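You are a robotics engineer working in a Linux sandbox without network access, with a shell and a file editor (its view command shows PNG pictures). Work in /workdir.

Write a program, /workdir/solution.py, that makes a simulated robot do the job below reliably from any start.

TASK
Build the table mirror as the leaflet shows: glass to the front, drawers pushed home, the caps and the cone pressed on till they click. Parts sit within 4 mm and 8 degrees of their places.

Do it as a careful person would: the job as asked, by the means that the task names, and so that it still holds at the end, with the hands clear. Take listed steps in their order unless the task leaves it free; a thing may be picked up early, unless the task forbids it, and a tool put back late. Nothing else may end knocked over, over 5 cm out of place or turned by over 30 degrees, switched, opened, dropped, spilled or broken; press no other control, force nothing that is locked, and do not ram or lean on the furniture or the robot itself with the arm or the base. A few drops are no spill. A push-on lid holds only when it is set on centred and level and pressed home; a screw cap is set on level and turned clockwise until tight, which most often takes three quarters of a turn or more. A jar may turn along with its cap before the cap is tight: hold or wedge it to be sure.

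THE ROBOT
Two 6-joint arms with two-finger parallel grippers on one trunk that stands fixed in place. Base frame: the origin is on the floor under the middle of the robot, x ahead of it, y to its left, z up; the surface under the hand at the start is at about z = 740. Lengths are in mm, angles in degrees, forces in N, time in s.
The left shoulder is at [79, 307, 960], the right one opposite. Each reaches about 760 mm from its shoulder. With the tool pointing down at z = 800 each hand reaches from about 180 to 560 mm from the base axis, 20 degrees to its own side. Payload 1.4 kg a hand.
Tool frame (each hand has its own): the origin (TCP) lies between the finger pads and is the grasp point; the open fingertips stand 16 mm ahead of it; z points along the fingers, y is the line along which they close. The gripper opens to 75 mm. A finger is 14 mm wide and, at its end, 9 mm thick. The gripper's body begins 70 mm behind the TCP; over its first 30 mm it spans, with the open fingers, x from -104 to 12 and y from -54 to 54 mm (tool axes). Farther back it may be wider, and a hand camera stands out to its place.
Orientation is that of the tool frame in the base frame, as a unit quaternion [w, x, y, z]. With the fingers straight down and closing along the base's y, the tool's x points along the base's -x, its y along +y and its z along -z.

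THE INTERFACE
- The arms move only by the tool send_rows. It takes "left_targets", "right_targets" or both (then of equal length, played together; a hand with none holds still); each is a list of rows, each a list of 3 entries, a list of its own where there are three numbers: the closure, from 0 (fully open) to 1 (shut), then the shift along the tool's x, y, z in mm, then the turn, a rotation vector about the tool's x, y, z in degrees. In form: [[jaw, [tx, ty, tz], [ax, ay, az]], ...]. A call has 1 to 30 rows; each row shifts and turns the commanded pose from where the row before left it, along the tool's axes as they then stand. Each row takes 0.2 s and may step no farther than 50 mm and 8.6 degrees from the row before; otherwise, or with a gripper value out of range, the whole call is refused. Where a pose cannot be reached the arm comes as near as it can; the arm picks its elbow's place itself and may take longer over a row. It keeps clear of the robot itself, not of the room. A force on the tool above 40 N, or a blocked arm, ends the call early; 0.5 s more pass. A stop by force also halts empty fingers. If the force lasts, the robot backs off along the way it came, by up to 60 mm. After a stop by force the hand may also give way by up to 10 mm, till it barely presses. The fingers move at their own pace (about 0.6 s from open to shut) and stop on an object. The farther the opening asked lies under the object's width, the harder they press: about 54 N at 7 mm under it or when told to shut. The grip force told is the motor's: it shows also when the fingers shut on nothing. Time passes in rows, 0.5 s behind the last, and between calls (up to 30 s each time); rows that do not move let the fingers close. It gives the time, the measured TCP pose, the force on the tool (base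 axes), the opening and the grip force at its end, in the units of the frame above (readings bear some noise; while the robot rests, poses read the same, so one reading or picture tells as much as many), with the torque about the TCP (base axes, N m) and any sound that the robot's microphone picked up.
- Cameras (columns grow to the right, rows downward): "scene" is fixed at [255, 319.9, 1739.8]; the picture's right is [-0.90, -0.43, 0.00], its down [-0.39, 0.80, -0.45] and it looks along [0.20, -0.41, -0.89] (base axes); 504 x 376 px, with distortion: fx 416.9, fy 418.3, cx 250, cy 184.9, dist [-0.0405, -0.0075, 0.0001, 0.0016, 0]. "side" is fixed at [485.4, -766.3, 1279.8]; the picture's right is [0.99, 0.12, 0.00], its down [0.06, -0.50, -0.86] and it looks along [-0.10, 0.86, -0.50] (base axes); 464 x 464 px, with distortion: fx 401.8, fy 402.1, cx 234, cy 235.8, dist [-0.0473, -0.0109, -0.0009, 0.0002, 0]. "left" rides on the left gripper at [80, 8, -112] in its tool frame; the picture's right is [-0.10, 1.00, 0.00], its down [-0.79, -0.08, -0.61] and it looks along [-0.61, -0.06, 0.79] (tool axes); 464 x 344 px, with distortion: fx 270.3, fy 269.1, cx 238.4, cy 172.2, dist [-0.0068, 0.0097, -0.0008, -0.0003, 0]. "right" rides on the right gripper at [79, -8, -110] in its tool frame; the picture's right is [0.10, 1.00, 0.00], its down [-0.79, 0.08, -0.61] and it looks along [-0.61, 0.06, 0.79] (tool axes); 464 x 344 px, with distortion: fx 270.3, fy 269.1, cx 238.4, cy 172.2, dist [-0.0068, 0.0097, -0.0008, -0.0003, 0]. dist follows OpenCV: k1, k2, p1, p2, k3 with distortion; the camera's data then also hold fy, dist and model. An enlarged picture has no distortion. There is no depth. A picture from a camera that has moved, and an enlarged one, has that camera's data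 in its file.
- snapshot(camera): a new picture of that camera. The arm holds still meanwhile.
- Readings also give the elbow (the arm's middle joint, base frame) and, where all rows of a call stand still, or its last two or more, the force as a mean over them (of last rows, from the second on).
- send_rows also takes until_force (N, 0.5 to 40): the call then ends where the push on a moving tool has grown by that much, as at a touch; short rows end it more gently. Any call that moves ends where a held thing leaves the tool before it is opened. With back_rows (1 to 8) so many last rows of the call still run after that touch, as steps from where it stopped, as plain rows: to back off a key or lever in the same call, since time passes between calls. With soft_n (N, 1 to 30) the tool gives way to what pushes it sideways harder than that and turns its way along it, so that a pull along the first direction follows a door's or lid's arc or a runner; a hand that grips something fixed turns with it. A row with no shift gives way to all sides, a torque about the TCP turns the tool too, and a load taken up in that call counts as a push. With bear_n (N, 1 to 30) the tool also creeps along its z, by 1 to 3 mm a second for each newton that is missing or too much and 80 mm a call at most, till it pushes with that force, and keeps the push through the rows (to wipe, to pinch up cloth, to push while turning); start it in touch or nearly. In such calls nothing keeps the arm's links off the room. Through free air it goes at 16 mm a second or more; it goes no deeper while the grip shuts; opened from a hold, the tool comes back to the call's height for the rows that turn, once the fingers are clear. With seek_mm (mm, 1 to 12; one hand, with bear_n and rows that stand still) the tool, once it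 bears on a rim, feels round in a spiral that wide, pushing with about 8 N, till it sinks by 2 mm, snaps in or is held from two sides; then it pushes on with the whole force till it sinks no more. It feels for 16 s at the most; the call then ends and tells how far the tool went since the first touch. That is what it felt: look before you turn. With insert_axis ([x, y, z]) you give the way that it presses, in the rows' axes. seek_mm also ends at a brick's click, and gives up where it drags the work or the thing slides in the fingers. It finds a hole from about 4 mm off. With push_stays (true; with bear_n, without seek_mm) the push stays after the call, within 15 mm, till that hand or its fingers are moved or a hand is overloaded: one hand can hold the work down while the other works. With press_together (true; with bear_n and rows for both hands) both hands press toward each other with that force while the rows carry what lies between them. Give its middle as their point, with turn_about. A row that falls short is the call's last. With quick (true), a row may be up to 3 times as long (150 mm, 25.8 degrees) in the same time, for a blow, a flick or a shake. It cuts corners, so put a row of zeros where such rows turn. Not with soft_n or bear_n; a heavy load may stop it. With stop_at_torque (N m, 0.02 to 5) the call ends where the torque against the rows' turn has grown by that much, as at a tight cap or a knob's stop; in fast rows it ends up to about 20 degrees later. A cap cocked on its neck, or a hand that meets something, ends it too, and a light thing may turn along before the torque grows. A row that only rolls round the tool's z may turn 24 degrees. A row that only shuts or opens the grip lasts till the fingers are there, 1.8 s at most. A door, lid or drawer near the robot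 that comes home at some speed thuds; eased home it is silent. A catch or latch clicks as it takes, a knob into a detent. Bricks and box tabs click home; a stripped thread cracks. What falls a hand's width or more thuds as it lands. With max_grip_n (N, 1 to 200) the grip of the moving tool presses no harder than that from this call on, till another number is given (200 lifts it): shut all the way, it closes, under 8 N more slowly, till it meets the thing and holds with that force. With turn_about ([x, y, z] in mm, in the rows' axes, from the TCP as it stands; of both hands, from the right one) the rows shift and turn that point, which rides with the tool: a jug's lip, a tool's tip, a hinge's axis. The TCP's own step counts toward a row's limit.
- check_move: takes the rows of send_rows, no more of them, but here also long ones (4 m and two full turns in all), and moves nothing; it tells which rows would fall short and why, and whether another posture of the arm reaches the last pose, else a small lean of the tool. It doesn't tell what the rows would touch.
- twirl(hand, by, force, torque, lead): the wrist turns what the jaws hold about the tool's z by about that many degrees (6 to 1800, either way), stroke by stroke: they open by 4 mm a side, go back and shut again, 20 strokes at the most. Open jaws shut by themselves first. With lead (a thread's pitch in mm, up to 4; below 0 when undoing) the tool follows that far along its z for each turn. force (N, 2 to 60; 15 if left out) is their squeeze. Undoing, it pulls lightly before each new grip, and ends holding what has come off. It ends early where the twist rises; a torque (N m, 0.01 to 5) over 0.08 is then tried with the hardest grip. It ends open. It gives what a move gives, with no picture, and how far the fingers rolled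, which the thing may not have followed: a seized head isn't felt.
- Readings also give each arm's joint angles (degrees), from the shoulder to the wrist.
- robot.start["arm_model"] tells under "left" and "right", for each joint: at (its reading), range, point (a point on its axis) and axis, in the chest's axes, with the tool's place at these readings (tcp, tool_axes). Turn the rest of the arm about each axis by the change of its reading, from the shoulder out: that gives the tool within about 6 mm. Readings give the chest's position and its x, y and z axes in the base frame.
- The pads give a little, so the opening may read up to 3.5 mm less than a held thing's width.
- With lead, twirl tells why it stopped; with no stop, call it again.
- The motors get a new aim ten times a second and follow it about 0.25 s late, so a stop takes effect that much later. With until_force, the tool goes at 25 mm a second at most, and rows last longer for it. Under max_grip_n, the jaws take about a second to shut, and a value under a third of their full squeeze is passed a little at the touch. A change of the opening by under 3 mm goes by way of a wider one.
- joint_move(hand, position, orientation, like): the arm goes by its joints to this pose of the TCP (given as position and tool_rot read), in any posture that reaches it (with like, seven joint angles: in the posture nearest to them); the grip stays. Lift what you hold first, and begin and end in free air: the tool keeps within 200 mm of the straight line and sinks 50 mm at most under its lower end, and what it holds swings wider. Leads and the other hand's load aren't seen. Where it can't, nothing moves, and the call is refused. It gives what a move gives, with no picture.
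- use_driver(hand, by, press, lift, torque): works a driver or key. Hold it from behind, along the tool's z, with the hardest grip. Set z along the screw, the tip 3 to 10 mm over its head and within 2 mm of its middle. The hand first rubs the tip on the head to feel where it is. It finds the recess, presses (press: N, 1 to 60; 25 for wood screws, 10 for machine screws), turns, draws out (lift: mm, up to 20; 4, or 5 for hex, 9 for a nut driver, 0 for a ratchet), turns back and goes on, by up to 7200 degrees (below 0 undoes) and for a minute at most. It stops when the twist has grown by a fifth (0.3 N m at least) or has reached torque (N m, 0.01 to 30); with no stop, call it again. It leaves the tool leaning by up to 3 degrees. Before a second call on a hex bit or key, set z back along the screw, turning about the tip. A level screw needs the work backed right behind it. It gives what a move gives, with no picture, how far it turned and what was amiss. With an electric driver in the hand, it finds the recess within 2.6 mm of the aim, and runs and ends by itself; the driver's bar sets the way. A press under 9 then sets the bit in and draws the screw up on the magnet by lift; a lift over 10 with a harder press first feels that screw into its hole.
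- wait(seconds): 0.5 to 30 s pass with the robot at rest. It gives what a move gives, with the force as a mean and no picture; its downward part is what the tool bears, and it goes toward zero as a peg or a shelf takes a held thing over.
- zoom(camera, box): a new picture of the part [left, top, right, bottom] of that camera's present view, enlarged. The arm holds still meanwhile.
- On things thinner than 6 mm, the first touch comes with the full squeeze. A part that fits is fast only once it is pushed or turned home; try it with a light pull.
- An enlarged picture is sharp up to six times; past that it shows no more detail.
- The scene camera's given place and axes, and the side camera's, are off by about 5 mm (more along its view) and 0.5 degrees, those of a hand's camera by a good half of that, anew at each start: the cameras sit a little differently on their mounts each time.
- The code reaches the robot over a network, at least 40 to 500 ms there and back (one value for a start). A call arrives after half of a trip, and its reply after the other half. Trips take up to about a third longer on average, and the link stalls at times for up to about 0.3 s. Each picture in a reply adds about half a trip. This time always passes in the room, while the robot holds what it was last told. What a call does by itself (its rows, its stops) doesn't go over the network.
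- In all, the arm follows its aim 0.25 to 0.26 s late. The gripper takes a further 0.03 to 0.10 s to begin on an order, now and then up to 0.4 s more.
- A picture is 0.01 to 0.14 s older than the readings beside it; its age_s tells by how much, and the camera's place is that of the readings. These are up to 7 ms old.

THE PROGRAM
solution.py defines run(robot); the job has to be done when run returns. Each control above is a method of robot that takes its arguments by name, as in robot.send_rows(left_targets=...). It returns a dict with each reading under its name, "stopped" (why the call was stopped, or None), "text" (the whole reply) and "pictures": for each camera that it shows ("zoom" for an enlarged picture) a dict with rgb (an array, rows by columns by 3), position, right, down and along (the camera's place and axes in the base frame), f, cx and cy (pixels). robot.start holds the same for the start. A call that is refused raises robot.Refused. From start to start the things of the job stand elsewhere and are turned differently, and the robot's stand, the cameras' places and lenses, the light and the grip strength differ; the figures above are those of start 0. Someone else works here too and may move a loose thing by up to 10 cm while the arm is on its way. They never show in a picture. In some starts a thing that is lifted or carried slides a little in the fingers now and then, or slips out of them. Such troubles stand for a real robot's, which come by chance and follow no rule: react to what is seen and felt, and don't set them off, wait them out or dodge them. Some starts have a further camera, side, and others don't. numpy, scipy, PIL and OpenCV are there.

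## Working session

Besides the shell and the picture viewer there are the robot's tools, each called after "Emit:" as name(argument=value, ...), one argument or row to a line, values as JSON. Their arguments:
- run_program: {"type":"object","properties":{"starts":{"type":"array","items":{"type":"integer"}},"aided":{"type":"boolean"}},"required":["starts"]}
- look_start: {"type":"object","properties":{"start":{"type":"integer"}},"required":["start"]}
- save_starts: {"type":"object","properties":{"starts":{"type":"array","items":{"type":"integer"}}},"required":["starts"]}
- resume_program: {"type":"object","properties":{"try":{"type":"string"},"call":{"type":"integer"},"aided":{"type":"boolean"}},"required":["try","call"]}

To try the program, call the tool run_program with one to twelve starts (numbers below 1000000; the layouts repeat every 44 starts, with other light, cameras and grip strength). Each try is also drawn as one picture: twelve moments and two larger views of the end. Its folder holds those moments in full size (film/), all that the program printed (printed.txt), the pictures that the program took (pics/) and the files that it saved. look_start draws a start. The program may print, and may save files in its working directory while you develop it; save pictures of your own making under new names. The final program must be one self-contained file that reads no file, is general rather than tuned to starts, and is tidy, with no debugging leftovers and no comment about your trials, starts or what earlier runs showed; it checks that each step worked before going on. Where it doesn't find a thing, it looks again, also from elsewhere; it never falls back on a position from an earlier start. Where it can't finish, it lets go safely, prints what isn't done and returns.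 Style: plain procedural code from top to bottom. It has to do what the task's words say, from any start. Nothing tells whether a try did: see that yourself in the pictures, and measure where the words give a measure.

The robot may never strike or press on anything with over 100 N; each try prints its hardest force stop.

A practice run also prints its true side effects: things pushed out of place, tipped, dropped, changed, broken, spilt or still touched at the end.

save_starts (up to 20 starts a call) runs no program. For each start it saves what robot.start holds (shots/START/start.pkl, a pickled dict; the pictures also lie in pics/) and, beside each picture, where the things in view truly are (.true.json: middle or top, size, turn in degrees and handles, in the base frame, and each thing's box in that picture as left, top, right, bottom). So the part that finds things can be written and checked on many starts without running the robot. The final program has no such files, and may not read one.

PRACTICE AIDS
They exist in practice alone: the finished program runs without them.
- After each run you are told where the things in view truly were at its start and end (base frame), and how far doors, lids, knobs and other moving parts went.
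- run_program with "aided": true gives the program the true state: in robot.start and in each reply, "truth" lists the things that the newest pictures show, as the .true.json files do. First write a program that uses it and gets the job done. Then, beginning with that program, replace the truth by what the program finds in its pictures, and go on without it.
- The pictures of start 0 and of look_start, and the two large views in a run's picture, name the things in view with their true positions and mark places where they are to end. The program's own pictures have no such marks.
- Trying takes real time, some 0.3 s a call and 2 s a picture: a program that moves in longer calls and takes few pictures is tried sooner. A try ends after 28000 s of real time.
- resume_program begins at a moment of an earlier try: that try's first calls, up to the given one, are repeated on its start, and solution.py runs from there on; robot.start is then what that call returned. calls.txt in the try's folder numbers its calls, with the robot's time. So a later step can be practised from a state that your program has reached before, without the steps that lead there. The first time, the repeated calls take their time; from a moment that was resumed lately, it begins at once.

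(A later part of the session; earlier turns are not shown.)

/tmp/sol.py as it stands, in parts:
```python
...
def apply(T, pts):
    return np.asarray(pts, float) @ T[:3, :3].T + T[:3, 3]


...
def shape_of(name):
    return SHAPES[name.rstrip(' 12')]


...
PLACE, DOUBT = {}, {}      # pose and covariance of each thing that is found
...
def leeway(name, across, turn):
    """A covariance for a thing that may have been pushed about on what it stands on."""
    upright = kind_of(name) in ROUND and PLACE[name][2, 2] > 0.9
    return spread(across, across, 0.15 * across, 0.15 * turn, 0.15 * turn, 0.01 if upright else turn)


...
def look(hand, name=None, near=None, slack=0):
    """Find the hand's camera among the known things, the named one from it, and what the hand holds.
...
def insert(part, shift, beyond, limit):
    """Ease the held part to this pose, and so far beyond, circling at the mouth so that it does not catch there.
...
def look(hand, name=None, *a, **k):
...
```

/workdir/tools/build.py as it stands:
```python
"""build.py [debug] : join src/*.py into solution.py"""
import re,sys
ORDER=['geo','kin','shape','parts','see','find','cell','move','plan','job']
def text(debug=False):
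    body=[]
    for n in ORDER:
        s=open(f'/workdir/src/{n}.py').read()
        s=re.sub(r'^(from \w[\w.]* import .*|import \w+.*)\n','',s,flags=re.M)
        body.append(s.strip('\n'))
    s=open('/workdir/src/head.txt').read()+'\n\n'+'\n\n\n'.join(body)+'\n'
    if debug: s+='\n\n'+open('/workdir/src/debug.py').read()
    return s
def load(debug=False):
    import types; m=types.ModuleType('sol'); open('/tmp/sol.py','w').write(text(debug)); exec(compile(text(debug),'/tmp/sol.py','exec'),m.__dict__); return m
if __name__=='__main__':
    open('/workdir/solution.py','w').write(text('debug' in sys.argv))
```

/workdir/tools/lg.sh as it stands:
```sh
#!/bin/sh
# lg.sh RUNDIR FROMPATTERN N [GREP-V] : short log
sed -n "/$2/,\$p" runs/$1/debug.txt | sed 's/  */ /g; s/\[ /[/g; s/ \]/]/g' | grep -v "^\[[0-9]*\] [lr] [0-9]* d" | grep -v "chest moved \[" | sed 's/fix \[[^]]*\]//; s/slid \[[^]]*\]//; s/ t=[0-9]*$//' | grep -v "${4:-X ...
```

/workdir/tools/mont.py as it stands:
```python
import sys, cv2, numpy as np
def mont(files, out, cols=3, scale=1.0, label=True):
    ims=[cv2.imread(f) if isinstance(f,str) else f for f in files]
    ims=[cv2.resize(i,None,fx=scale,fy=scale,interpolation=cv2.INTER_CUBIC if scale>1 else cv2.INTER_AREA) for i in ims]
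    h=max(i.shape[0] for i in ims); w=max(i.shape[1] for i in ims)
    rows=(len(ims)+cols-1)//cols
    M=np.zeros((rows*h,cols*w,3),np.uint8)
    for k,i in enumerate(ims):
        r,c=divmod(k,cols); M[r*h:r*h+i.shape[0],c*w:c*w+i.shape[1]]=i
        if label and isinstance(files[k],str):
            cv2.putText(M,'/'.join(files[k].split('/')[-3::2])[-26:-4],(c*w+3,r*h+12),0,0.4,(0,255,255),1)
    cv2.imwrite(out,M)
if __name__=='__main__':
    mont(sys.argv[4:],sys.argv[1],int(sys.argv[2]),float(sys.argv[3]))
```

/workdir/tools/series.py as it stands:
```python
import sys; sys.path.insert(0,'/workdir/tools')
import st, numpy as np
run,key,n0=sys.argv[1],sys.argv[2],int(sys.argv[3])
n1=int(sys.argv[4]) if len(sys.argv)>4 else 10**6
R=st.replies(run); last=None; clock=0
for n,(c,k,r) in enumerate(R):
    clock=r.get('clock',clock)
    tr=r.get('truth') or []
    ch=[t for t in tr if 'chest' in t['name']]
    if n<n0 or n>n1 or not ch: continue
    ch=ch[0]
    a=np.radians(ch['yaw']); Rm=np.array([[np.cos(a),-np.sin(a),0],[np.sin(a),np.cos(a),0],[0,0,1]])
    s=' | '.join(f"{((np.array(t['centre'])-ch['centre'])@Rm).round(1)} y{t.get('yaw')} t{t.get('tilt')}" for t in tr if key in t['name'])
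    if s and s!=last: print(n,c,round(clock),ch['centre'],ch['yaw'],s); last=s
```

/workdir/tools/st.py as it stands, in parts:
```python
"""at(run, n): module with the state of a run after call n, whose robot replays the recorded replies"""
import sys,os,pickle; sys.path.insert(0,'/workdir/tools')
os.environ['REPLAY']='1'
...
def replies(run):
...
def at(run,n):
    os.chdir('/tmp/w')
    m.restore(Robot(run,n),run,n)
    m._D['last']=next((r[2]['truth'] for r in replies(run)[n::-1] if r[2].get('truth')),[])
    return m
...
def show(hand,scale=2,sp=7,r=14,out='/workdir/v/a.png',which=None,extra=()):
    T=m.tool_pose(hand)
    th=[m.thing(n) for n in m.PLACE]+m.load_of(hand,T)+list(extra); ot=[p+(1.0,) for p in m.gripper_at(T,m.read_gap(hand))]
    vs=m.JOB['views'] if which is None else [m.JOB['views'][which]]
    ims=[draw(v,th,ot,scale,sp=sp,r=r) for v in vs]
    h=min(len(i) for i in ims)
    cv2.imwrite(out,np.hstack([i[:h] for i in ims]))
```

```bash
cd /workdir && sed -n '/^\[39[5-9]\]/,/^\[403\]/p' runs/022_start3/debug.txt | cut -c1-220; cat > /tmp/a.py <<'E'
import sys; sys.path.insert(0,'/workdir/tools')
from st import *
m=at('022_start3',399)
near=m.apply(m.PLACE['mirror'], m.shape_of('mirror')['corners'])
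for hand in ('left','right'):
    if replies('022_start3')[400][1].get('camera')==hand: break
m.look(hand,'chest',near,m.leeway('chest',3,2))
print(m.PLACE['chest'])
show(hand,2)
E
OMP_NUM_THREADS=1 python3 /tmp/a.py
```

```text
[395]   r 5 d[  0.2   0.1 -13.2]  p[490.6 -19.8 927.9] F[-0.8  0.5  1.6] gap 9.4 
[395]    lag [ 1.7 -0.2 -1.4]
[395] WENT_IN mirror []
[395] LET_GO t=944
[396]   r 2 d[0.4 1.7 1.3]  p[490.1 -19.  928.2] F[2.7 1.3 1.6] gap 9.4 
[397]   r 1 d[0. 0. 0.]  p[490.2 -18.9 928.5] F[2.  0.9 0.3] gap 19.7 
[398]   r 6 d[ -2.7 -34.2  33.1]  p[487.4 -50.7 961.6] F[3.  0.  0.3] gap 19.7 
[398] INSPECT t=947
[399]   r 23 d[-26.9  88.6 -26.5]  p[405.   -6.2 940.9] F[-3.3 -2.  -1.6] gap 74.8 
[401] LOOK r chest found fix [0.  1.1 0. ] m 996/1408 0.59(0.71,0.75,602)
[401]    chest moved MUCH [-0.2  3.5  0.7 -1.3  0.3 -0.2] est [466.9   8.2 785.9] y-93.9 t1.4 true [465.0, 1.0, 785.0] y-93.0 t0
[401] MEASURE mirror True 0.70(0.74,0.93,476) off [-0.4 -0.4  0.4] inchest [ -0.4  26.1 138.1] r[0.6 0.2 0.1] err [-0.1 -0.1  1.2] ttilt 0
[401] NEXT_STEP t=958
[401] BRING cap 2 t=958
[401] TAKE cap 2 right pitch 22 w 26.6 cost 0.7 t=958
[402]   r 19 d[  40.2 -150.3 -151.2]  p[ 294.8 -164.5  811. ] F[ 1.5 -0.2  0.4] gap 47.2 
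[404] LOOK r cap 2 found fix [-0.5  2.2  0.7] m 519/672 0.76(0.85,0.86,35)
[404]    cap 2 moved [-0.1  0.2  0.3  0.  -0.  -0. ] inchest [ 153.8 -160.4   -3.7] r[ 1.1  0.7 93.9] err [-0.5  0.5 -0.4] ttilt 0
[405]   r 6 d[ -1.4  12.2 -39.3] {'until_force': 18} p[ 291.7 -153.2  771.1] F[-0.2 -1.3 -0.1] gap 47.2 
[406] LOOK r cap 2 found fix [1.3 0.1 0.7] m 363/477 0.62(0.75,0.75,42)
[406]    cap 2 moved [-0.1  0.1  0.  -0.  -0.  -0. ] inchest [ 153.7 -160.5   -3.7] r[ 1.1  0.7 93.9] err [-0.6  0.5 -0.4] ttilt 0
[407]   r 2 d[ 0.5  3.4 -6.5]  p[ 292.3 -150.6  764.8] F[ 0.4  0.  -0.4] gap 47.2 
[408]   r 1 d[0. 0. 0.] {'max_grip_n': 40} p[ 292.3 -150.4  764.1] F[-0.1  0.  -0.7] gap 25.7 
[409]   r 3 d[ 0.1  0.5 20.5]  p[ 291.6 -150.1  784.3] F[-0.5 -0.4 -0.4] gap 25.7 
[409] LINE_UP t=974
[410]   r 18 d[180.3  -5.3 208.4]  p[ 470.7 -129.1  991.8] F[-3.8 -1.  -2. ] gap 25.7 
[412] LOOK r chest found fix [-0.8 -1.4 -1.7] m 797/1021 0.54(0.71,0.66,328) 0.47(0.91,0.30,85) 0.49(0.95,0.30,85)
[412]    chest moved MUCH [ 0.3 -2.3 -0.4  1.4 -0.2  1. ] est [467.2   6.  785.5] y-92.9 t0.3 true [465.0, 1.0, 785.0] y-93.0 t0
[412]    held cap 2 slid [-0.4 -0.   0.3 -0.   0.3  0. ] inchest [122.6  11.7 228. ] r[ -3.1   0.8 163.8] err [ 0.7 -0.3 -0. ] ttilt 1
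[413]   r 4 d[ 17.1  48.  -55.1]  p[487.7 -81.6 938.1] F[-2.1 -0.9 -0.7] gap 25.7 
[415] LOOK r chest found fix [ 0.5 -1.3 -0.2] m 726/944 0.57(0.74,0.67,348) 0.47(0.84,0.36,93) 0.48(0.87,0.36,92)
[415]    chest moved [-0.1  1.1 -0.3 -0.  -0.  -0. ] est [467.1   7.1 785.2] y-92.9 t0.3 true [465.0, 1.0, 785.0] y-93.0 t0
[415]    held cap 2 slid [-0.2  0.   0.5  0.   0.3 -0. ] inchest [ 75.2  27.2 174.3] r[ -0.9   0.  164.7] err [ 0.4 -0.4  0.4] ttilt 1
[416]   r 4 d[ -0.6   1.4 -10.1]  p[487.8 -81.6 927.3] F[1.2 0.  0.5] gap 25.7 
[418] LOOK r chest found fix [-0.3  0.5 -0.1] m 622/816 0.58(0.74,0.70,338) 0.48(0.88,0.36,110) 0.49(0.88,0.36,110)
[418]    chest moved [ 0.5 -0.8 -0.1  0.1  0.  -0. ] est [467.6   6.3 785.1] y-92.9 t0.3 true [465.0, 1.0, 785.0] y-93.0 t0
[418]    held cap 2 slid [-0.1 -0.   0.1 -0.   0.1  0. ] inchest [ 73.6  26.5 163.6] r[ -0.1   0.1 165. ] err [1.  0.1 0.6] ttilt 1
[419]   r 23 d[ -0.1  -0.5 -11.3]  p[487.6 -82.  917.1] F[ 0.4  0.  -1. ] gap 25.7 
[419]    lag [ 0.1  0.1 -1.1]
[420]   r 2 d[-0.   0.  -3.5]  p[487.7 -82.2 915. ] F[ 0.7 -0.4  3. ] gap 25.7 {'heard': 'snap'}
[420]    lag [-0.2 -0.  -2.5]
[420] WENT_IN cap 2 ['snap']
[420] LET_GO t=1004
[421]   r 2 d[ 0.  -0.2  2.5]  p[486.9 -82.8 915.6] F[-2.8 -1.2  0. ] gap 25.7 
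[422]   r 1 d[0. 0. 0.]  p[487.7 -82.3 915.1] F[ 0.4 -1.4  0.3] gap 36.7 
[423]   r 6 d[ -6.2 -17.9  44.8]  p[ 481.4 -100.   957.7] F[-0.1  0.  -0.4] gap 36.7 
[423] INSPECT right t=1008
[425] LOOK r chest found fix [-0.1  0.2 -0.8] m 810/1054 0.57(0.74,0.68,388)
[425]    chest moved [-0.3 -0.7  0.3 -0.2 -0.1 -0.2] est [467.3   5.6 785.4] y-93.1 t0.4 true [465.0, 1.0, 785.0] y-93.0 t0
[425] MEASURE cap 2 True 0.66(0.86,0.66,159) off [0.4 0.1 0.4] inchest [ 74.3  26.4 150.7] r[  1.    1.6 165. ] err [ 0.4 -0.2  0.1] ttilt 0
[425] NEXT_STEP t=1012
[425] BRING cap 1 t=1012
[425] TAKE cap 1 left pitch 30 w 26.6 cost 0.8 t=1012
[426]   r 22 d[-331.6  101.1  118.3]  p[ 155.9 -366.   997.1] F[1.4 0.1 0.2] gap 36.7 
[427]   l 30 d[ 113.7 -118.7   58.2]  p[ 304.8  305.4 1043.5] F[-1.2  0.3 -0.6] gap 46.7 
[428]   l 30 d[ -23.4 -230.6   16.2]  p[ 384.    93.5 1039.8] F[-1.7  1.2 -1.7] gap 46.7 
[429]   l 30 d[-197.6 -188.3  -66.4]  p[ 280.7 -154.7  956.6] F[ 1.2 -2.2  1.2] gap 46.7 
[430]   l 7 d[  13.   -29.9 -147.7]  p[ 293.5 -184.1  809.7] F[0.1 0.9 1.9] gap 46.7 
[432] LOOK l cap 1 found fix [ 1.2  0.7 -1.1] m 443/501 0.67(0.75,0.84,35)
[432]    cap 1 moved [-0.3 -0.7 -0.3  0.1  0.  -0. ] inchest [ 216.2 -173.5   -0. ] r[-0.1 -0.  93.1] err [-3.4  0.  -0.6] ttilt 0
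[433]   l 6 d[-10.1 -19.4 -35. ] {'until_force': 18} p[ 282.  -203.4  773.8] F[-0.6  2.4  0.8] gap 46.7 
[434] LOOK l cap 1 found fix [-0.2 -0.3 -0.3] m 219/268 0.65(0.78,0.76,43)
[434]    cap 1 moved [-0.1  0.3 -0.2  0.  -0.  -0. ] inchest [ 215.9 -173.7   -0.2] r[-0.1 -0.  93.1] err [-3.7 -0.1 -0.8] ttilt 0
[435]   l 2 d[-0.3 -2.8 -4.9]  p[ 282.9 -206.4  768.6] F[-2.   4.2  1.5] gap 46.7 
[436]   l 1 d[0. 0. 0.] {'max_grip_n': 40} p[ 283.3 -206.6  768.7] F[-0.3 -0.1  0.2] gap 25.9 
[437]   l 3 d[-1.5  0.6 20.2]  p[ 281.  -205.7  785.8] F[-1.2  3.4 -0.7] gap 25.9 
[437] LINE_UP t=1042
[438]   l 27 d[ 84.2 354.1 209.5]  p[ 515.1  103.  1000.2] F[-3.4  1.1 -0.2] gap 25.9 
[440] LOOK l chest found fix [-0.7  0.7  2. ] m 995/1332 0.62(0.75,0.76,288) 0.00(0.00,0.00,0) 0.00(0.00,0.00,0)
[440]    chest moved MUCH [ 0.8  2.1 -0.3 -0.2 -0.1  0. ] est [468.1   7.6 785.1] y-93.1 t0.6 true [465.0, 1.0, 785.0] y-93.0 t0
[440]    held cap 1 slid [0. 0. 0. 0. 0. 0.] inchest [-100.6   45.6  236.6] r[ 0.5 -0.  15.2] err [-1.3 -1.   1.4] ttilt 2
[441]   l 4 d[-20.5 -26.3 -63.7]  p[493.5  77.9 934.1] F[ 3.  -0.1  0.5] gap 25.9 
[443] LOOK l chest found fix [-0.5 -0.8 -0.8] m 752/1005 0.57(0.69,0.76,364) 0.52(0.76,0.54,92) 0.58(0.85,0.55,98)
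[443]    chest moved [-1.2 -1.4 -0.5  0.5  0.2 -0.1] est [466.9   6.2 784.6] y-93.2 t0.3 true [465.0, 1.0, 785.0] y-93.0 t0
[443]    held cap 1 slid [-2.3 -0.2  2.3 -0.1  2.2  0. ] inchest [-74.6  24.8 168.4] r[-0.4  1.6 15.1] err [0.6 0.5 0.7] ttilt 1
[444]   l 5 d[ 1.5  0.  -4.3]  p[494.7  78.5 930. ] F[ 1.3  1.1 -0.1] gap 25.9 
[446] LOOK l chest found fix [-0.5 -1.1 -0.2] m 764/1006 0.59(0.70,0.77,367) 0.57(0.86,0.52,102) 0.57(0.85,0.53,102)
[446]    chest moved [ 0.1  0.3  0.1  0.1  0.  -0. ] est [467.    6.5 784.7] y-93.2 t0.3 true [465.0, 1.0, 785.0] y-93.0 t0
[446]    held cap 1 slid [ 0.1 -0.  -0.2 -0.1 -0.1  0. ] inchest [-73.8  25.5 164.2] r[ 0.   0.4 15.1] err [0.3 0.1 0.6] ttilt 2
[447]   l 24 d[  1.2   0.1 -12. ]  p[498.9  75.7 923.4] F[1.7 1.3 7.8] gap 25.9 
[447]    lag [-2.9 -3.3 -5.4]
[447] STUCK cap 1 []
[448]   l 5 d[-0.1  0.3 17. ]  p[496.8  77.7 935.5] F[-2.   1.5 -0.6] gap 25.9 
[448] LINE_UP t=1072
[449]   l 14 d[19.8 29.2 59.3]  p[516.1 107.7 994.9] F[-2.1  0.9 -1.4] gap 25.9 
[451] LOOK l chest found fix [0.2 0.9 0.8] m 998/1333 0.60(0.73,0.76,280) 0.00(0.00,0.00,0) 0.00(0.00,0.00,0)
[451]    chest moved [ 1.1  1.9  0.1 -0.6 -0.2  0.2] est [468.1   8.4 784.8] y-93.1 t0.5 true [465.0, 1.0, 785.0] y-93.0 t0
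[451]    held cap 1 slid [0. 0. 0. 0. 0. 0.] inchest [-100.7   46.1  231. ] r[ 0.1  0.5 15.3] err [ 1.7 -0.9  0.7] ttilt 2
[452]   l 3 d[-20.6 -26.3 -58.3]  p[495.9  82.9 935.4] F[-3.3  0.2 -0.9] gap 25.8 
[454] LOOK l chest found fix [ 0.3  0.1 -0.2] m 785/1044 0.57(0.69,0.76,352) 0.58(0.85,0.55,95) 0.58(0.85,0.55,95)
[454]    chest moved MUCH [-1.2 -2.5 -0.3  0.4  0.2 -0.2] est [466.9   5.9 784.5] y-93.2 t0.2 true [465.0, 1.0, 785.0] y-93.0 t0
[454]    held cap 1 slid [ 0.   0.  -0.  -0.1  0.1  0.1] inchest [-79.1  27.3 170.8] r[ 0.1  0.  15.2] err [0.5 0.2 0.9] ttilt 2
[455]   l 4 d[-1.  -5.  -6.5]  p[494.5  76.7 930.8] F[ 1.4 -0.5  0.2] gap 25.8 
[457] LOOK l chest found fix [ 0.1  0.2 -0.4] m 777/1021 0.58(0.69,0.78,355) 0.60(0.86,0.56,99) 0.57(0.84,0.54,99)
[457]    chest moved [-0.2 -0.5 -0.   0.1 -0.  -0. ] est [466.7   5.5 784.5] y-93.2 t0.2 true [465.0, 1.0, 785.0] y-93.0 t0
[457]    held cap 1 slid [ 0.   0.  -0.  -0.1 -0.2  0.1] inchest [-73.9  26.4 165.6] r[ 0.2 -0.2 14.7] err [-0.   0.1  0.9] ttilt 2
[458]   l 24 d[  0.1   0.1 -13.3]  p[494.9  76.  916.7] F[1.3 0.2 3.8] gap 25.8 {'heard': 'snap'}
[458]    lag [-0.8 -0.3  0.8]
[459]   l 2 d[ 0.  -0.1 -3.5]  p[494.9  75.6 915.6] F[0.6 0.8 6.4] gap 25.8 
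[459]    lag [-1.1 -0.3 -1.6]
[459] WENT_IN cap 1 ['snap']
[459] LET_GO t=1099
[460]   l 2 d[ 0.3 -1.1  1.6]  p[494.7  75.5 916. ] F[-1.1  0.5  3.1] gap 25.8 
[461]   l 1 d[0. 0. 0.]  p[494.9  76.1 913.1] F[ 2.2 -0.3 -0.8] gap 36.8 
[462]   l 6 d[-5.3 24.9 43.3]  p[490.2 101.3 955.9] F[ 0.1 -0.3 -0.7] gap 36.8 
[462] INSPECT left t=1103
[464] LOOK l chest found fix [-0.7 -1.2 -0.7] m 890/1194 0.58(0.70,0.75,386)
[464]    chest moved [ 0.3  1.5  0.6  0.5  0.1 -0. ] est [466.9   7.  785.1] y-93.3 t0.6 true [465.0, 1.0, 785.0] y-93.0 t0
[464] MEASURE cap 1 True 0.74(0.90,0.75,161) off [-0.3 -0.2  0.2] inchest [-74.4  26.4 150.5] r[ 0.3  0.  15. ] err [0.5 0.3 0.4] ttilt 0
[464] NEXT_STEP t=1106
[464] INSPECT t=1106
[465]   l 18 d[  -7.6 -118.4  -23.7]  p[403.    6.9 943.2] F[-1.3  0.4 -0.8] gap 74.8 
[467] LOOK l chest found fix [1.2 2.3 1.2] m 1295/1832 0.57(0.68,0.76,612)
[467]    chest moved [-0.   0.5  0.4 -1.6 -0.1 -0.1] est [466.9   7.4 785.5] y-93.4 t1.0 true [465.0, 1.0, 785.0] y-93.0 t0
[467] MEASURE mirror True 0.74(0.81,0.87,335) off [-0.9 -0.3  0.5] inchest [ -0.9  26.2 138.2] r[ 0.5  0.7 -0.1] err [ 0.9 -0.1  1.2] ttilt 0
[467] MEASURE post 1 False 0.55(0.56,0.96,16) off [1.1 0.4 0. ] inchest [-72.8  27.   52.3] r[ 0.1 -0.2  0.1] err [-0.6  0.9 -1.3] ttilt 0
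[467] MEASURE post 2 True 0.55(0.56,0.97,28) off [ 0.7 -0.3  0. ] inchest [74.9 26.2 52.3] r[-0.  -0.1 -0. ] err [ 0.1 -0.5  1.2] ttilt 0
[467] MEASURE green drawer True 0.55(0.64,0.79,33) off [-0.2  0.4  0. ] inchest [-64.3 -45.7  12.1] r[-0.  -0.  -0.2] err [-0.4  0.7 -1.1] ttilt 0
[467] MEASURE pink drawer True 0.54(0.61,0.83,32) off [-0.2 -0.4 -0. ] inchest [ -0.2 -46.4  12.1] r[ 0.   0.  -0.1] err [-0.5  0.1  0.1] ttilt 0
[467] MEASURE purple drawer True 0.49(0.59,0.76,35) off [-0.2  0.1 -0. ] inchest [ 63.7 -45.9  12.1] r[ 0.   0.  -0.2] err [-0.5 -1.1  1.2] ttilt 0
[467] MEASURE dish True 0.64(0.76,0.76,138) off [ 1.   0.3 -0.6] inchest [-39.3 -18.6  51.7] r[ 0.1  1.5 90. ] err [ 0.3  1.8 -1.2] ttilt 0
[467] MEASURE cone True 0.64(0.79,0.72,46) off [ 0.2 -1.3 -1.1] inchest [ 49.8 -23.   51.2] r[ 0.9  1.2 75. ] err [-0.7 -2.1 -0.4] ttilt 0
[467] MEASURE cap 1 False 0.00(0.00,0.00,0) NONE
[467] MEASURE cap 2 False 0.00(0.00,0.00,0) NONE
[468]   l 8 d[23.3 25.8 -1.9]  p[417.8  38.9 942. ] F[-1.9  2.5 -0.3] gap 74.8 
[470] LOOK l chest found fix [-0.6 -1.8  0.6] m 946/1469 0.56(0.65,0.79,614)
[470]    chest moved [ 0.5 -0.7 -0.4  1.2  0.5  0.4] est [467.4   6.7 785.1] y-93.0 t0.3 true [465.0, 1.0, 785.0] y-93.0 t0
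[470] MEASURE cap 1 True 0.54(0.57,0.93,68) off [0.5 0.2 0.4] inchest [-73.6  26.7 150.7] r[-0.2  0.2 15. ] err [ 0.2  1.2 -0.2] ttilt 0
[470] MEASURE cap 2 True 0.79(0.86,0.87,73) off [-0.1 -0.2  0.9] inchest [ 74.2  26.4 151.2] r[ -1.4  -1.  165. ] err [ 0.6  1.  -0.2] ttilt 0
[471]   l 18 d[-376.7   87.5   95.7]  p[153.3 364.6 997.6] F[ 0.  -0.2 -1.2] gap 74.8 
[471] END t=1125 cpu=161
LOOK r chest found fix [ 0.5 -0.1 -0.7] m 996/1407 0.59(0.71,0.75,602)
   chest moved MUCH [-0.2  3.5  0.8 -1.3  0.3 -0.2] est [466.9   8.2 785.9] y-93.9 t1.4 true [465.0, 1.0, 785.0] y-93.0 t0
[[ -0.1   1.   -0.  467. ]
 [ -1.   -0.1   0.    7.3]
 [  0.    0.    1.  748.9]
 [  0.    0.    0.    1. ]]
```

View /workdir/v/a.png

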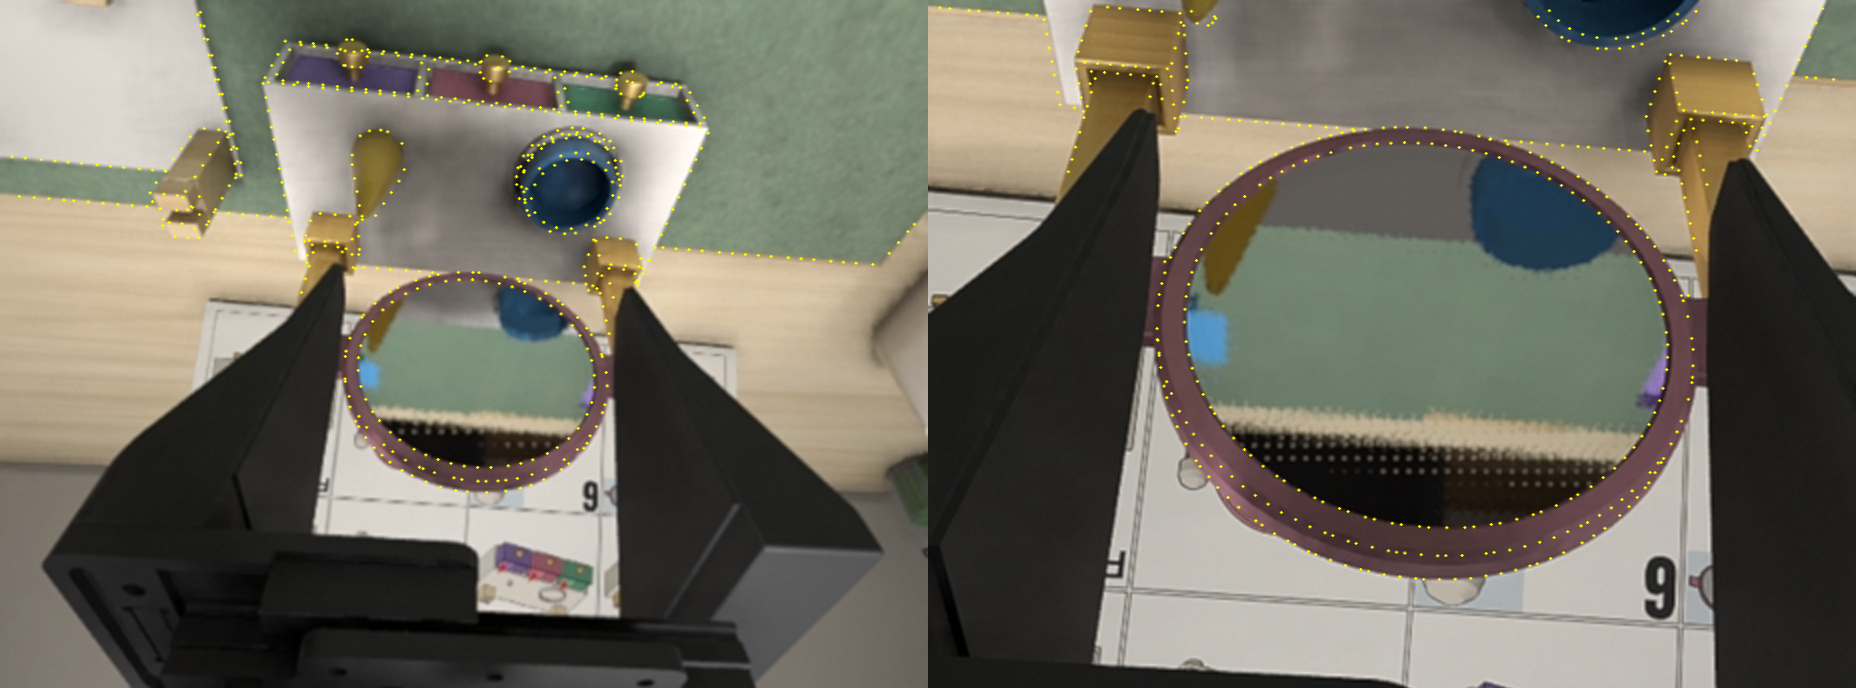

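```bash
cd /workdir && cat > tools/tab.py <<'E'
import sys,re,glob
for d in sorted(sum((glob.glob(f'/workdir/runs/{a}*') for a in sys.argv[1:]),[]),key=lambda d:(d.split('/')[-1][:3],int(d.split('start')[1]))):
    out=[]; 
    for l in open(d+'/debug.txt'):
        m=re.match(r'\[(\d+)\] TAKE (.*) (left|right) pitch (-?\d+)',l)
        if m: out.append(f"{m[2].replace(' drawer','').replace(' ','')[:6]}:{m[3][0]}{m[4]}")
        elif 'STUCK' in l: out[-1]+='x'
        elif 'WENT_IN' in l: out[-1]+='+'
        elif 'TROUBLE' in l and out: out[-1]+='!'+l.split(']')[0][1:]
        elif 'CENTRE_MIRROR' in l: out.append('centre')
        elif 'END' in l: out.append(l.strip())
    print(d.split('/')[-1][:3]+'/'+d.split('start')[1],' '.join(out))
E
python3 tools/tab.py 021 022; cat src/kin.py | sed -n 1,60p; python3 - <<'E'
import pickle,glob,numpy as np
for s in range(20):
    st=pickle.load(open(f'/workdir/shots/{s}/start.pkl','rb'))
    print(s,{c:np.round(p['position']).astype(int).tolist() for c,p in st['pictures'].items() if c in('scene','side')}, round(st['pictures']['scene']['f']))
E
```

```text
021/0 dish:l12 chest:r24 purple:l30+ green:l30+ pink:l30+ cone:r12+ dish:l22+ post1:r24+ post2:r24+ mirror:r15+ cap2:r44+ cap1:r22xx+ [424] END t=1111 cpu=136
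021/5 dish:l12 chest:l12 pink:l30!77 pink:l24+ green:l15 green:l30+ purple:l15 purple:r30+ cone:r12x+ dish:l12+ post2:l24x+ post1:r24+ mirror:r45+ cap2:r30+ cap1:l22+ [473] END t=1161 cpu=138
021/8 chest:r12 purple:r18+ green:l12+!141 pink:l15!162 pink:l18+ cone:r3+ dish:l37xx+ post1:r24+ post2:r24+ mirror:r-30+ cap2:r22+ cap1:r30+ [422] END t=1063 cpu=129
022/1 dish:l22 chest:l12 pink:l24+ green:l15 green:l30+ purple:l15 purple:r30+ cone:l12+ dish:l12+ post2:l24x+ post1:l24!341+ mirror:r56!380+ cap1:r37x+ cap2:l12+ [485] END t=1086 cpu=160
022/2 chest:l24 pink:l30+ green:l30+ purple:l24+ cone:r12+ dish:l44xx+ post1:r36+ post2:r24+ mirror:r30xxxxxxx!389x!416x!443x!470x!497x!524 [538] END t=1341 cpu=176
022/3 dish:l12 chest:l24 pink:l30+ green:l15 green:l30+ purple:l15!190 dish:r12 purple:l30+ cone:r12+ dish:l12+ post1:l36+ post2:r24+ mirror:r45+ cap2:r22+ cap1:l30x+ [471] END t=1125 cpu=161
022/4 purple:l24+ pink:l30+ green:l24+!153 cone:r3+ dish:l44+ post1:l36!234!244!255!266!276 [290] END t=734 cpu=118
022/6 dish:l12 chest:l12 pink:l24+ green:l30+ purple:l24!172 purple:l15 purple:l30+ cone:r12+ dish:l3+ post1:l36!316!326!336+ post2:r24+ mirror:r45xxxx!455+ cap2:r22+ cap1:l22+ [552] END t=1328 cpu=194
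022/7 chest:l36 pink:l30+ purple:l15 purple:l24+ green:l12+ cone:r12+ dish:l12+ post2:l36x+ post1:r24+ mirror:r45xx!362!375!388xxx!442!455+!494 [516] END t=1222 cpu=163
022/9 chest:l12 pink:l15 pink:r30+ green:l18+ purple:r18+ cone:r12+ dish:l12+ post2:l36+ post1:r24+ mirror:r45+!326 centre mirror:l30!355 centre mirror:l30 cap2:r22+ cap1:r30xxxxxxxx!523xxxxxx!617xx+ [689] END t=1510 cpu=226
022/10 dish:r12 chest:l-12 pink:l30+ purple:l30!122 purple:l30+ green:l15 green:l24+ cone:r12+ dish:r22+ post1:l48!288!298!309!320!331 [344] END t=769 cpu=126
from geo import *


# ---------------------------------------------------------------- arm kinematics

SIDE = {'left': 1.0, 'right': -1.0}
BASE_X, BASE_Y, BASE_Z, SHOULDER_OUT = 60.0, 300.0, 960.0, 20.0
UPPER_ARM, FOREARM, WRIST_LINK = 264.0, (245.0, 60.0), 74.0
WRIST_IN_TOOL = np.array([-44.0, 0.0, -166.3])
JOINT_LOW = np.array([-148.0, -88.0, 23.0, -88.0, 2.0, -118.0])
JOINT_HIGH = np.array([173.0, 118.0, 175.0, 88.0, 178.0, 118.0])
TOOL_AT_REST = np.diag([-1.0, 1.0, -1.0])
PARKED = np.array([-35.0, -25.0, 120.0, 85.0, 90.0, 0.0])


def links(hand, q):
    """Frames of the six links, each at its joint, and then the tool's."""
    s = SIDE[hand]
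    T1 = pose((BASE_X, s * BASE_Y, BASE_Z), (0, 0, -s * q[0]))
    T2 = T1 @ pose((SHOULDER_OUT, 0, 0), (0, q[1], 0))
    T3 = T2 @ pose((0, 0, UPPER_ARM), (0, q[2] - 90, 0))
    T4 = T3 @ pose((FOREARM[0], 0, FOREARM[1]), (0, q[3] - 90, 0))
    T5 = T4 @ pose((0, 0, -WRIST_LINK), (s * (q[4] - 90), 0, 0))
    T6 = T5 @ pose(turn=(0, 0, s * q[5]))
    return [T1, T2, T3, T4, T5, T6, T6 @ pose(turn=(0, 180, 0)) @ pose(-WRIST_IN_TOOL)]


def forward(hand, q):
    return links(hand, q)[-1]


def inverse(hand, T):
    """Joint angles for a tool pose, or for an array of them; out of reach, the elbow's is past its limit."""
    s = SIDE[hand]
    x, y, z = np.moveaxis(T[..., :3, :3] @ WRIST_IN_TOOL + T[..., :3, 3] - (BASE_X, s * BASE_Y, BASE_Z), -1, 0)
    az = np.arctan2(y, x)
    M = T[..., :3, :3] @ TOOL_AT_REST
    ahead = np.cos(az) * M[..., 0, 2] + np.sin(az) * M[..., 1, 2]
    aside = np.cos(az)[..., None] * M[..., 1, :] - np.sin(az)[..., None] * M[..., 0, :]
    pitch = np.arctan2(ahead, M[..., 2, 2])
    lean = -np.arcsin(np.clip(aside[..., 2], -1, 1))
    spin = np.arctan2(aside[..., 0], aside[..., 1])
    r = np.hypot(x, y) + WRIST_LINK * np.sin(pitch) - SHOULDER_OUT
    h = z + WRIST_LINK * np.cos(pitch)
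    fore = np.hypot(*FOREARM)
    c = (r * r + h * h - UPPER_ARM ** 2 - fore ** 2) / (2 * UPPER_ARM * fore)
    bend = np.arccos(np.clip(c, -1, 1)) - 2 * np.maximum(c - 1, 0)
    q2 = np.arctan2(r, h) - np.arctan2(fore * np.sin(bend), UPPER_ARM + fore * np.cos(bend))
    q3 = bend + np.arctan2(FOREARM[1], FOREARM[0])
    q4 = wrap(pitch - q2 - q3 + np.pi, 2 * np.pi)
    return np.degrees(np.stack([-s * az, q2, q3, q4, np.pi / 2 + s * lean, s * spin], axis=-1))


def margin_of(q):
    """Degrees from the nearest joint limit."""
    return np.minimum(q - JOINT_LOW, JOINT_HIGH - q).min(axis=-1)
0 {'scene': [255, 320, 1740], 'side': [485, -766, 1280]} 417
1 {'scene': [32, -147, 1775], 'side': [689, -840, 1126]} 438
2 {'scene': [277, 112, 1781], 'side': [-7, -979, 1314]} 466
3 {'scene': [752, 454, 1473], 'side': [-199, -1003, 1267]} 428
4 {'scene': [58, 50, 2179], 'side': [816, -837, 1272]} 490
5 {'scene': [474, 132, 1740], 'side': [10, -669, 1260]} 394
6 {'scene': [127, -80, 1831], 'side': [503, -916, 1142]} 382
7 {'scene': [271, -322, 1788], 'side': [-57, -1207, 1170]} 452
8 {'scene': [658, -84, 1719], 'side': [115, -828, 1101]} 406
9 {'scene': [247, 69, 1759], 'side': [248, -804, 1108]} 410
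10 {'scene': [290, 317, 1751], 'side': [314, -676, 1196]} 382
11 {'scene': [195, -32, 1877], 'side': [888, -1191, 1447]} 367
12 {'scene': [245, 181, 1774], 'side': [366, -846, 1105]} 432
13 {'scene': [284, 110, 1822], 'side': [113, -807, 1074]} 412
14 {'scene': [196, 234, 1799], 'side': [443, -819, 1276]} 439
15 {'scene': [441, 109, 1826], 'side': [32, 707, 1265]} 398
16 {'scene': [359, 241, 2079], 'side': [115, -770, 1124]} 490
17 {'scene': [623, -38, 1738], 'side': [311, -767, 1262]} 378
18 {'scene': [310, 237, 1762], 'side': [-4, -1094, 1179]} 408
19 {'scene': [611, 228, 2110], 'side': [-298, -1587, 1211]} 490
```

```bash
cd /workdir && sh tools/lg.sh 022_start2 "BRING mirror" 130 | grep -E "mirror|TROUB|lag" | awk '/lag/{print prev; print} {prev=$0} /TROUB/{print}' | head -40; echo; sh tools/lg.sh 022_start9 "BRING cap 1" 200 | grep -E "held|TROUB|lag" | awk '/lag/{print prev; print} {prev=$0} /TROUB/{print}' | head -40
```

```text
[312] held mirror  inchest [0.9 26.8 176.1] r[-0. -0.3 -0.2] err [-2.1 -1.6 0.1] ttilt 1
[313] lag [3.9 -2.2 -6.8]
[323] held mirror  inchest [-0.1 25.3 174.4] r[0.4 -0.6 -0.1] err [-2.6 -1. 0.3] ttilt 1
[324] lag [1.9 -3.5 -6.7]
[337] held mirror  inchest [2.1 27.5 174.3] r[0.1 -0.4 -0.1] err [-2.6 -1.8 0.2] ttilt 1
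[338] lag [2.3 -2.4 -5.6]
[351] held mirror  inchest [-1.9 26.6 175.1] r[0.1 -0.2 0.1] err [-2.4 -1.6 0.9] ttilt 1
[352] lag [3.4 -2.4 -7.3]
[362] held mirror  inchest [0.9 25. 175.7] r[0.3 -0.7 -0.] err [-2.8 -1.4 0.4] ttilt 1
[363] lag [4.7 -1.5 -5.1]
[373] held mirror  inchest [0.5 28.1 175.4] r[-0. -0.3 0.1] err [-2. -1.2 0.4] ttilt 1
[374] lag [3.5 -2.3 -5.4]
[384] held mirror  inchest [3.9 25.1 175.5] r[0.5 -0.6 -0.1] err [-3.1 -1.7 0.4] ttilt 2
[385] lag [3.7 -2.5 -6.6]
[389] TROUBLE the place for the mirror is not where it was
[411] held mirror  inchest [0.2 26.7 175.3] r[0.3 -0.7 -0.1] err [-2. -1.2 4.1] ttilt 1
[412] lag [5.1 -3.1 -10.2]
[416] TROUBLE the place for the mirror is not where it was
[438] held mirror  inchest [2.4 23.6 173.9] r[0.3 -0.7 -0.5] err [-2.3 -3.9 2.6] ttilt 1
[439] lag [4.9 -1.5 -8.7]
[443] TROUBLE the place for the mirror is not where it was

[426] held cap 1  inchest [-73.2 26.6 164.] r[-1.3 -0.2 149.2] err [0.8 0.9 1.] ttilt 1
[427] lag [2.7 -2.9 -6.8]
[443] held cap 1  inchest [-75.5 26.6 165.1] r[-0.1 0.1 150.1] err [0.9 0.3 0.7] ttilt 1
[444] lag [2.9 -3.9 -7.4]
[460] held cap 1  inchest [-71.7 26.3 165.5] r[-0.2 0.4 149.7] err [0.7 0.4 0.6] ttilt 0
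[461] lag [2.3 -4.4 -7.]
[471] held cap 1  inchest [-76.5 28. 161.] r[0.5 0.4 149.6] err [0.7 1.1 0.4] ttilt 2
[472] lag [2.9 -4. -7.5]
[482] held cap 1  inchest [-74.6 25.1 164.] r[-0.3 0.2 150.2] err [0.5 1.3 0.1] ttilt 2
[483] lag [2.6 -2.9 -6.3]
[499] held cap 1  inchest [-71.4 28.7 163.8] r[0.5 -0. 150.2] err [0.2 0.9 0.4] ttilt 2
[500] lag [2.7 -2.9 -7.]
[510] held cap 1  inchest [-71.3 23.6 162.] r[-0.6 0.3 150.2] err [0.6 1.6 0.3] ttilt 3
[511] lag [2.6 -4. -7.1]
[521] held cap 1  inchest [-78.1 28.3 161.4] r[-0.4 0.3 150.] err [-0.8 2. -0.6] ttilt 4
[522] lag [3.2 -2.9 -6.9]
[523] TROUBLE the cap 1 does not go into its seat
[549] held cap 1  inchest [-73.7 26.1 164.] r[0.1 0.1 150.2] err [0.6 -0.7 0.1] ttilt 2
[550] lag [3.1 -4.3 -7.2]
[560] held cap 1  inchest [-74.6 25.4 164.1] r[0.4 -0.1 150.1] err [0.1 0.7 0.1] ttilt 2
[561] lag [2.5 -4.1 -6.4]
[571] held cap 1  inchest [-71.8 25.5 164.9] r[-0.1 -0. 150.] err [-0.6 1.4 -0.4] ttilt 2
[572] lag [2.5 -4.3 -7.]
[585] held cap 1  inchest [-75.7 27.6 165.4] r[0. -0.1 150.4] err [0.6 1.7 -0.8] ttilt 2
[586] lag [2.4 -4.1 -7.1]
[596] held cap 1  inchest [-74.6 25.4 164.8] r[0.1 -0.3 149.9] err [-0.7 1.5 -0.8] ttilt 2
[597] lag [2. -4.5 -7.3]
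[613] held cap 1  inchest [-72.9 28.1 163.2] r[0.1 -0.4 150.1] err [-0. 1.6 -0.2] ttilt 2
[614] lag [2. -3.4 -6.1]
[617] TROUBLE the place for the cap 1 is not where it was
[640] held cap 1  inchest [-73.5 25.4 161.3] r[-0.9 0.5 150.1] err [2.3 -0.8 -0.2] ttilt 3
[641] lag [2.5 -2.9 -6.]
[654] held cap 1  inchest [-73.3 26.8 164.7] r[0.5 0.4 149.8] err [-1.2 2.5 -1.] ttilt 2
[655] lag [3.6 -3.4 -6.1]
```

```bash
cd /workdir && OMP_NUM_THREADS=1 python3 tools/series.py 022_start9 cap 424 475 | head -40;  OMP_NUM_THREADS=1 python3 tools/series.py 022_start2 round 310 375 | grep -B1 send_rows | head -40; grep -E "^\[(427|444|461)\]" runs/022_start9/debug.txt | cut -c1-200;  grep -E "^\[(313|324|338)\]" runs/022_start2/debug.txt | cut -c1-200
```

```text
424 send_rows 716 [463.0, -1.0, 785.0] -81.0 [ 75.1  26.6 125. ] y-118.0 t1 | [-75.8  26.2 136. ] y23.0 t1
427 send_rows 723 [463.0, -1.0, 785.0] -81.0 [ 73.1  26.9 125. ] y-118.0 t0 | [-78.2  30.6 133. ] y24.0 t2
428 send_rows 725 [463.0, -1.0, 785.0] -81.0 [ 74.1  26.7 125. ] y-118.0 t0 | [-76.5  28.3 144. ] y24.0 t1
429 send_rows 727 [463.0, -1.0, 785.0] -81.0 [ 74.1  26.7 125. ] y-118.0 t0 | [-16.2  25.8 202. ] y23.0 t1
432 send_rows 731 [463.0, -1.0, 785.0] -81.0 [ 74.1  26.7 125. ] y-118.0 t0 | [-78.3  23.5 143. ] y24.0 t1
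434 zoom 731 [463.0, -1.0, 785.0] -81.0 [ 74.1  26.7 125. ] y-118.0 t0 | [-77.3  23.4 143. ] y24.0 t1
435 send_rows 734 [463.0, -1.0, 785.0] -81.0 [ 74.1  26.7 125. ] y-118.0 t0 | [-76.8  26.3 133. ] y23.0 t1
438 send_rows 737 [463.0, -1.0, 785.0] -81.0 [ 74.1  26.7 125. ] y-118.0 t0 | [-79.6  27.8 137. ] y23.0 t0
440 zoom 737 [463.0, -1.0, 785.0] -81.0 [ 74.1  26.7 125. ] y-118.0 t0 | [-78.6  27.6 137. ] y23.0 t0
441 send_rows 740 [463.0, -1.0, 785.0] -81.0 [ 74.1  26.7 125. ] y-118.0 t0 | [-78.8  26.7 137. ] y23.0 t1
444 send_rows 747 [463.0, -1.0, 785.0] -81.0 [ 73.1  26.9 125. ] y-118.0 t0 | [-79.   31.8 133. ] y24.0 t2
445 send_rows 748 [463.0, -1.0, 785.0] -81.0 [ 74.1  26.7 125. ] y-118.0 t0 | [-77.5  28.5 143. ] y24.0 t1
446 send_rows 751 [463.0, -1.0, 785.0] -81.0 [ 74.1  26.7 125. ] y-118.0 t0 | [-20.   33.5 201. ] y23.0 t1
449 send_rows 754 [463.0, -1.0, 785.0] -81.0 [ 74.1  26.7 125. ] y-118.0 t0 | [-77.3  23.4 142. ] y24.0 t1
452 send_rows 757 [463.0, -1.0, 785.0] -81.0 [ 74.1  26.7 125. ] y-118.0 t0 | [-78.   25.5 134. ] y23.0 t1
455 send_rows 760 [463.0, -1.0, 785.0] -81.0 [ 74.1  26.7 125. ] y-118.0 t0 | [-74.8  26.  135. ] y23.0 t0
458 send_rows 764 [463.0, -1.0, 785.0] -81.0 [ 74.1  26.7 125. ] y-118.0 t0 | [-75.7  27.2 137. ] y23.0 t0
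461 send_rows 770 [463.0, -1.0, 785.0] -81.0 [ 73.1  26.9 125. ] y-118.0 t0 | [-79.2  30.8 133. ] y23.0 t1
462 send_rows 772 [463.0, -1.0, 785.0] -81.0 [ 74.1  26.7 125. ] y-118.0 t0 | [-77.8  26.5 142. ] y23.0 t2
463 send_rows 774 [463.0, -1.0, 785.0] -81.0 [ 74.1  26.7 125. ] y-118.0 t0 | [-22.1  26.8 200. ] y23.0 t3
464 snapshot 774 [463.0, -1.0, 785.0] -81.0 [ 74.1  26.7 125. ] y-118.0 t0 | [-21.1  26.6 199. ] y23.0 t3
466 send_rows 778 [463.0, -1.0, 785.0] -81.0 [ 74.1  26.7 125. ] y-118.0 t0 | [-81.9  26.1 147. ] y23.0 t2
468 zoom 778 [463.0, -1.0, 785.0] -81.0 [ 74.1  26.7 125. ] y-118.0 t0 | [-80.9  26.  146. ] y23.0 t2
469 send_rows 781 [463.0, -1.0, 785.0] -81.0 [ 74.1  26.7 125. ] y-118.0 t0 | [-79.6  27.8 133. ] y23.0 t2
472 send_rows 787 [463.0, -1.0, 785.0] -81.0 [ 73.1  26.9 125. ] y-118.0 t0 | [-82.   32.2 133. ] y23.0 t0
473 send_rows 789 [463.0, -1.0, 785.0] -81.0 [ 75.1  26.6 125. ] y-118.0 t1 | [-79.5  28.8 143. ] y23.0 t1
474 send_rows 791 [463.0, -1.0, 785.0] -81.0 [ 75.1  26.6 125. ] y-118.0 t1 | [-24.1  33.2 203. ] y23.0 t1
310 send_rows 586 [444.0, -27.0, 785.0] -124.0 [  1.2  28.6 139. ] y-125.0 t1
313 send_rows 594 [444.0, -27.0, 785.0] -124.0 [ -3.8  32.4 133. ] y-125.0 t2
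314 send_rows 596 [444.0, -27.0, 785.0] -124.0 [  1.5  30.  142. ] y-125.0 t2
315 send_rows 601 [444.0, -27.0, 785.0] -124.0 [ 20.1  77.5 201. ] y-125.0 t2
318 send_rows 604 [444.0, -27.0, 785.0] -124.0 [ -0.1  25.2 145. ] y-124.0 t1
319 snapshot 604 [444.0, -27.0, 785.0] -124.0 [ -0.1  25.2 144. ] y-124.0 t2
321 send_rows 608 [444.0, -27.0, 785.0] -124.0 [  1.   27.2 137. ] y-125.0 t1
324 send_rows 616 [444.0, -27.0, 785.0] -124.0 [ -0.7  33.3 132. ] y-125.0 t2
325 send_rows 618 [444.0, -27.0, 785.0] -124.0 [  1.2  32.2 143. ] y-125.0 t2
326 send_rows 620 [444.0, -27.0, 785.0] -124.0 [ 21.8  78.6 204. ] y-125.0 t1
327 snapshot 620 [444.0, -27.0, 785.0] -124.0 [ 23.2  78.3 203. ] y-125.0 t1
329 send_rows 624 [444.0, -27.0, 785.0] -124.0 [  3.5  25.3 141. ] y-124.0 t2
330 snapshot 624 [444.0, -27.0, 785.0] -124.0 [  4.3  25.8 141. ] y-124.0 t2
332 send_rows 628 [444.0, -27.0, 785.0] -124.0 [  3.2  27.5 138. ] y-124.0 t1
335 send_rows 632 [444.0, -27.0, 785.0] -124.0 [  2.9  29.7 137. ] y-125.0 t1
338 send_rows 640 [444.0, -27.0, 785.0] -124.0 [  1.5  33.6 132. ] y-125.0 t2
339 send_rows 642 [444.0, -27.0, 785.0] -124.0 [  4.   31.6 144. ] y-125.0 t2
340 send_rows 647 [444.0, -27.0, 785.0] -124.0 [  8.7  81.9 202. ] y-125.0 t2
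342 zoom 647 [444.0, -27.0, 785.0] -124.0 [ 10.1  81.6 200. ] y-125.0 t2
343 send_rows 654 [444.0, -27.0, 785.0] -124.0 [ -1.   28.3 144. ] y-125.0 t1
346 send_rows 657 [444.0, -27.0, 785.0] -124.0 [ -0.4  27.5 139. ] y-125.0 t1
349 send_rows 661 [444.0, -27.0, 785.0] -124.0 [ -1.5  29.1 137. ] y-125.0 t1
352 send_rows 670 [444.0, -27.0, 785.0] -124.0 [ -4.3  33.3 133. ] y-125.0 t2
353 send_rows 671 [444.0, -27.0, 785.0] -124.0 [ -0.4  31.1 142. ] y-125.0 t1
354 send_rows 677 [444.0, -27.0, 785.0] -124.0 [  3.7  85.7 202. ] y-125.0 t1
357 send_rows 685 [444.0, -27.0, 785.0] -124.0 [  2.6  28.3 143. ] y-125.0 t1
360 send_rows 689 [444.0, -27.0, 785.0] -124.0 [  1.8  27.7 138. ] y-125.0 t1
363 send_rows 697 [444.0, -27.0, 785.0] -124.0 [ -5.7  29.9 131. ] y-125.0 t2
364 send_rows 699 [444.0, -27.0, 785.0] -124.0 [ -0.4  27.5 142. ] y-125.0 t1
365 send_rows 705 [444.0, -27.0, 785.0] -124.0 [  1.5  89.  201. ] y-125.0 t1
368 send_rows 712 [444.0, -27.0, 785.0] -124.0 [  2.9  29.7 143. ] y-125.0 t1
370 zoom 712 [444.0, -27.0, 785.0] -124.0 [  2.9  29.7 144. ] y-125.0 t1
371 send_rows 716 [444.0, -27.0, 785.0] -124.0 [  0.7  29.4 138. ] y-125.0 t1
374 send_rows 724 [444.0, -27.0, 785.0] -124.0 [ -1.6  32.7 131. ] y-125.0 t2
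375 send_rows 726 [444.0, -27.0, 785.0] -124.0 [  0.9  30.8 142. ] y-125.0 t2
[427]   r 24 d[ -0.    0.7 -11.5]  p[479.5  87.4 934.2] F[-3.3 -2.6  3.2] gap 25.9 
[427]    lag [ 2.7 -2.9 -6.8]
[427] STUCK cap 1 []
[444]   r 24 d[  0.4  -1.2 -12.8]  p[480.2  88.8 934.1] F[0.9 0.7 7.9] gap 25.9 
[444]    lag [ 2.9 -3.9 -7.4]
[444] STUCK cap 1 []
[461]   r 24 d[ -0.7   0.6 -13.2]  p[479.2  88.4 933.7] F[1.  1.5 8.5] gap 25.9 
[461]    lag [ 2.3 -4.4 -7. ]
[461] STUCK cap 1 []
[313]   r 24 d[  0.4   0.9 -13.5]  p[474.7 -44.7 961.2] F[1.8 1.4 8.9] gap 9.5 
[313]    lag [ 3.9 -2.2 -6.8]
[313] STUCK mirror []
[324]   r 24 d[  1.1  -1.  -11.8]  p[475.2 -47.8 960.7] F[2.5 0.9 6.7] gap 9.5 
[324]    lag [ 1.9 -3.5 -6.7]
[324] STUCK mirror []
[338]   r 23 d[ -0.7   0.5 -11.6]  p[473.4 -48.2 960.1] F[ 0.3 -0.1  6.8] gap 9.6 
[338]    lag [ 2.3 -2.4 -5.6]
[338] STUCK mirror []
```

```bash
cd /workdir && python3 tools/mont.py v/a.png 1 1 runs/022_start9/dbg/0426.jpg runs/022_start2/dbg/0312.jpg; ls runs/022_start9/film runs/022_start2/film; grep -E "^ *(427|313|324) " runs/022_start9/calls.txt runs/022_start2/calls.txt | cut -c1-200
```

```text
runs/022_start2/film:
00_0s.png
01_37s.png
02_78s.png
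03_141s.png
04_202s.png
05_288s.png
06_402s.png
07_558s.png
08_726s.png
09_845s.png
10_931s.png
11_984s.png

runs/022_start9/film:
00_0s.png
01_37s.png
02_83s.png
03_132s.png
04_190s.png
05_272s.png
06_434s.png
07_591s.png
08_751s.png
09_882s.png
10_984s.png
11_1127s.png
runs/022_start9/calls.txt:313 530.6 s send_rows
runs/022_start9/calls.txt:324 551.0 s send_rows
runs/022_start9/calls.txt:427 723.2 s send_rows
runs/022_start2/calls.txt:313 594.1 s send_rows
runs/022_start2/calls.txt:324 616.1 s send_rows
runs/022_start2/calls.txt:427 812.7 s send_rows
```

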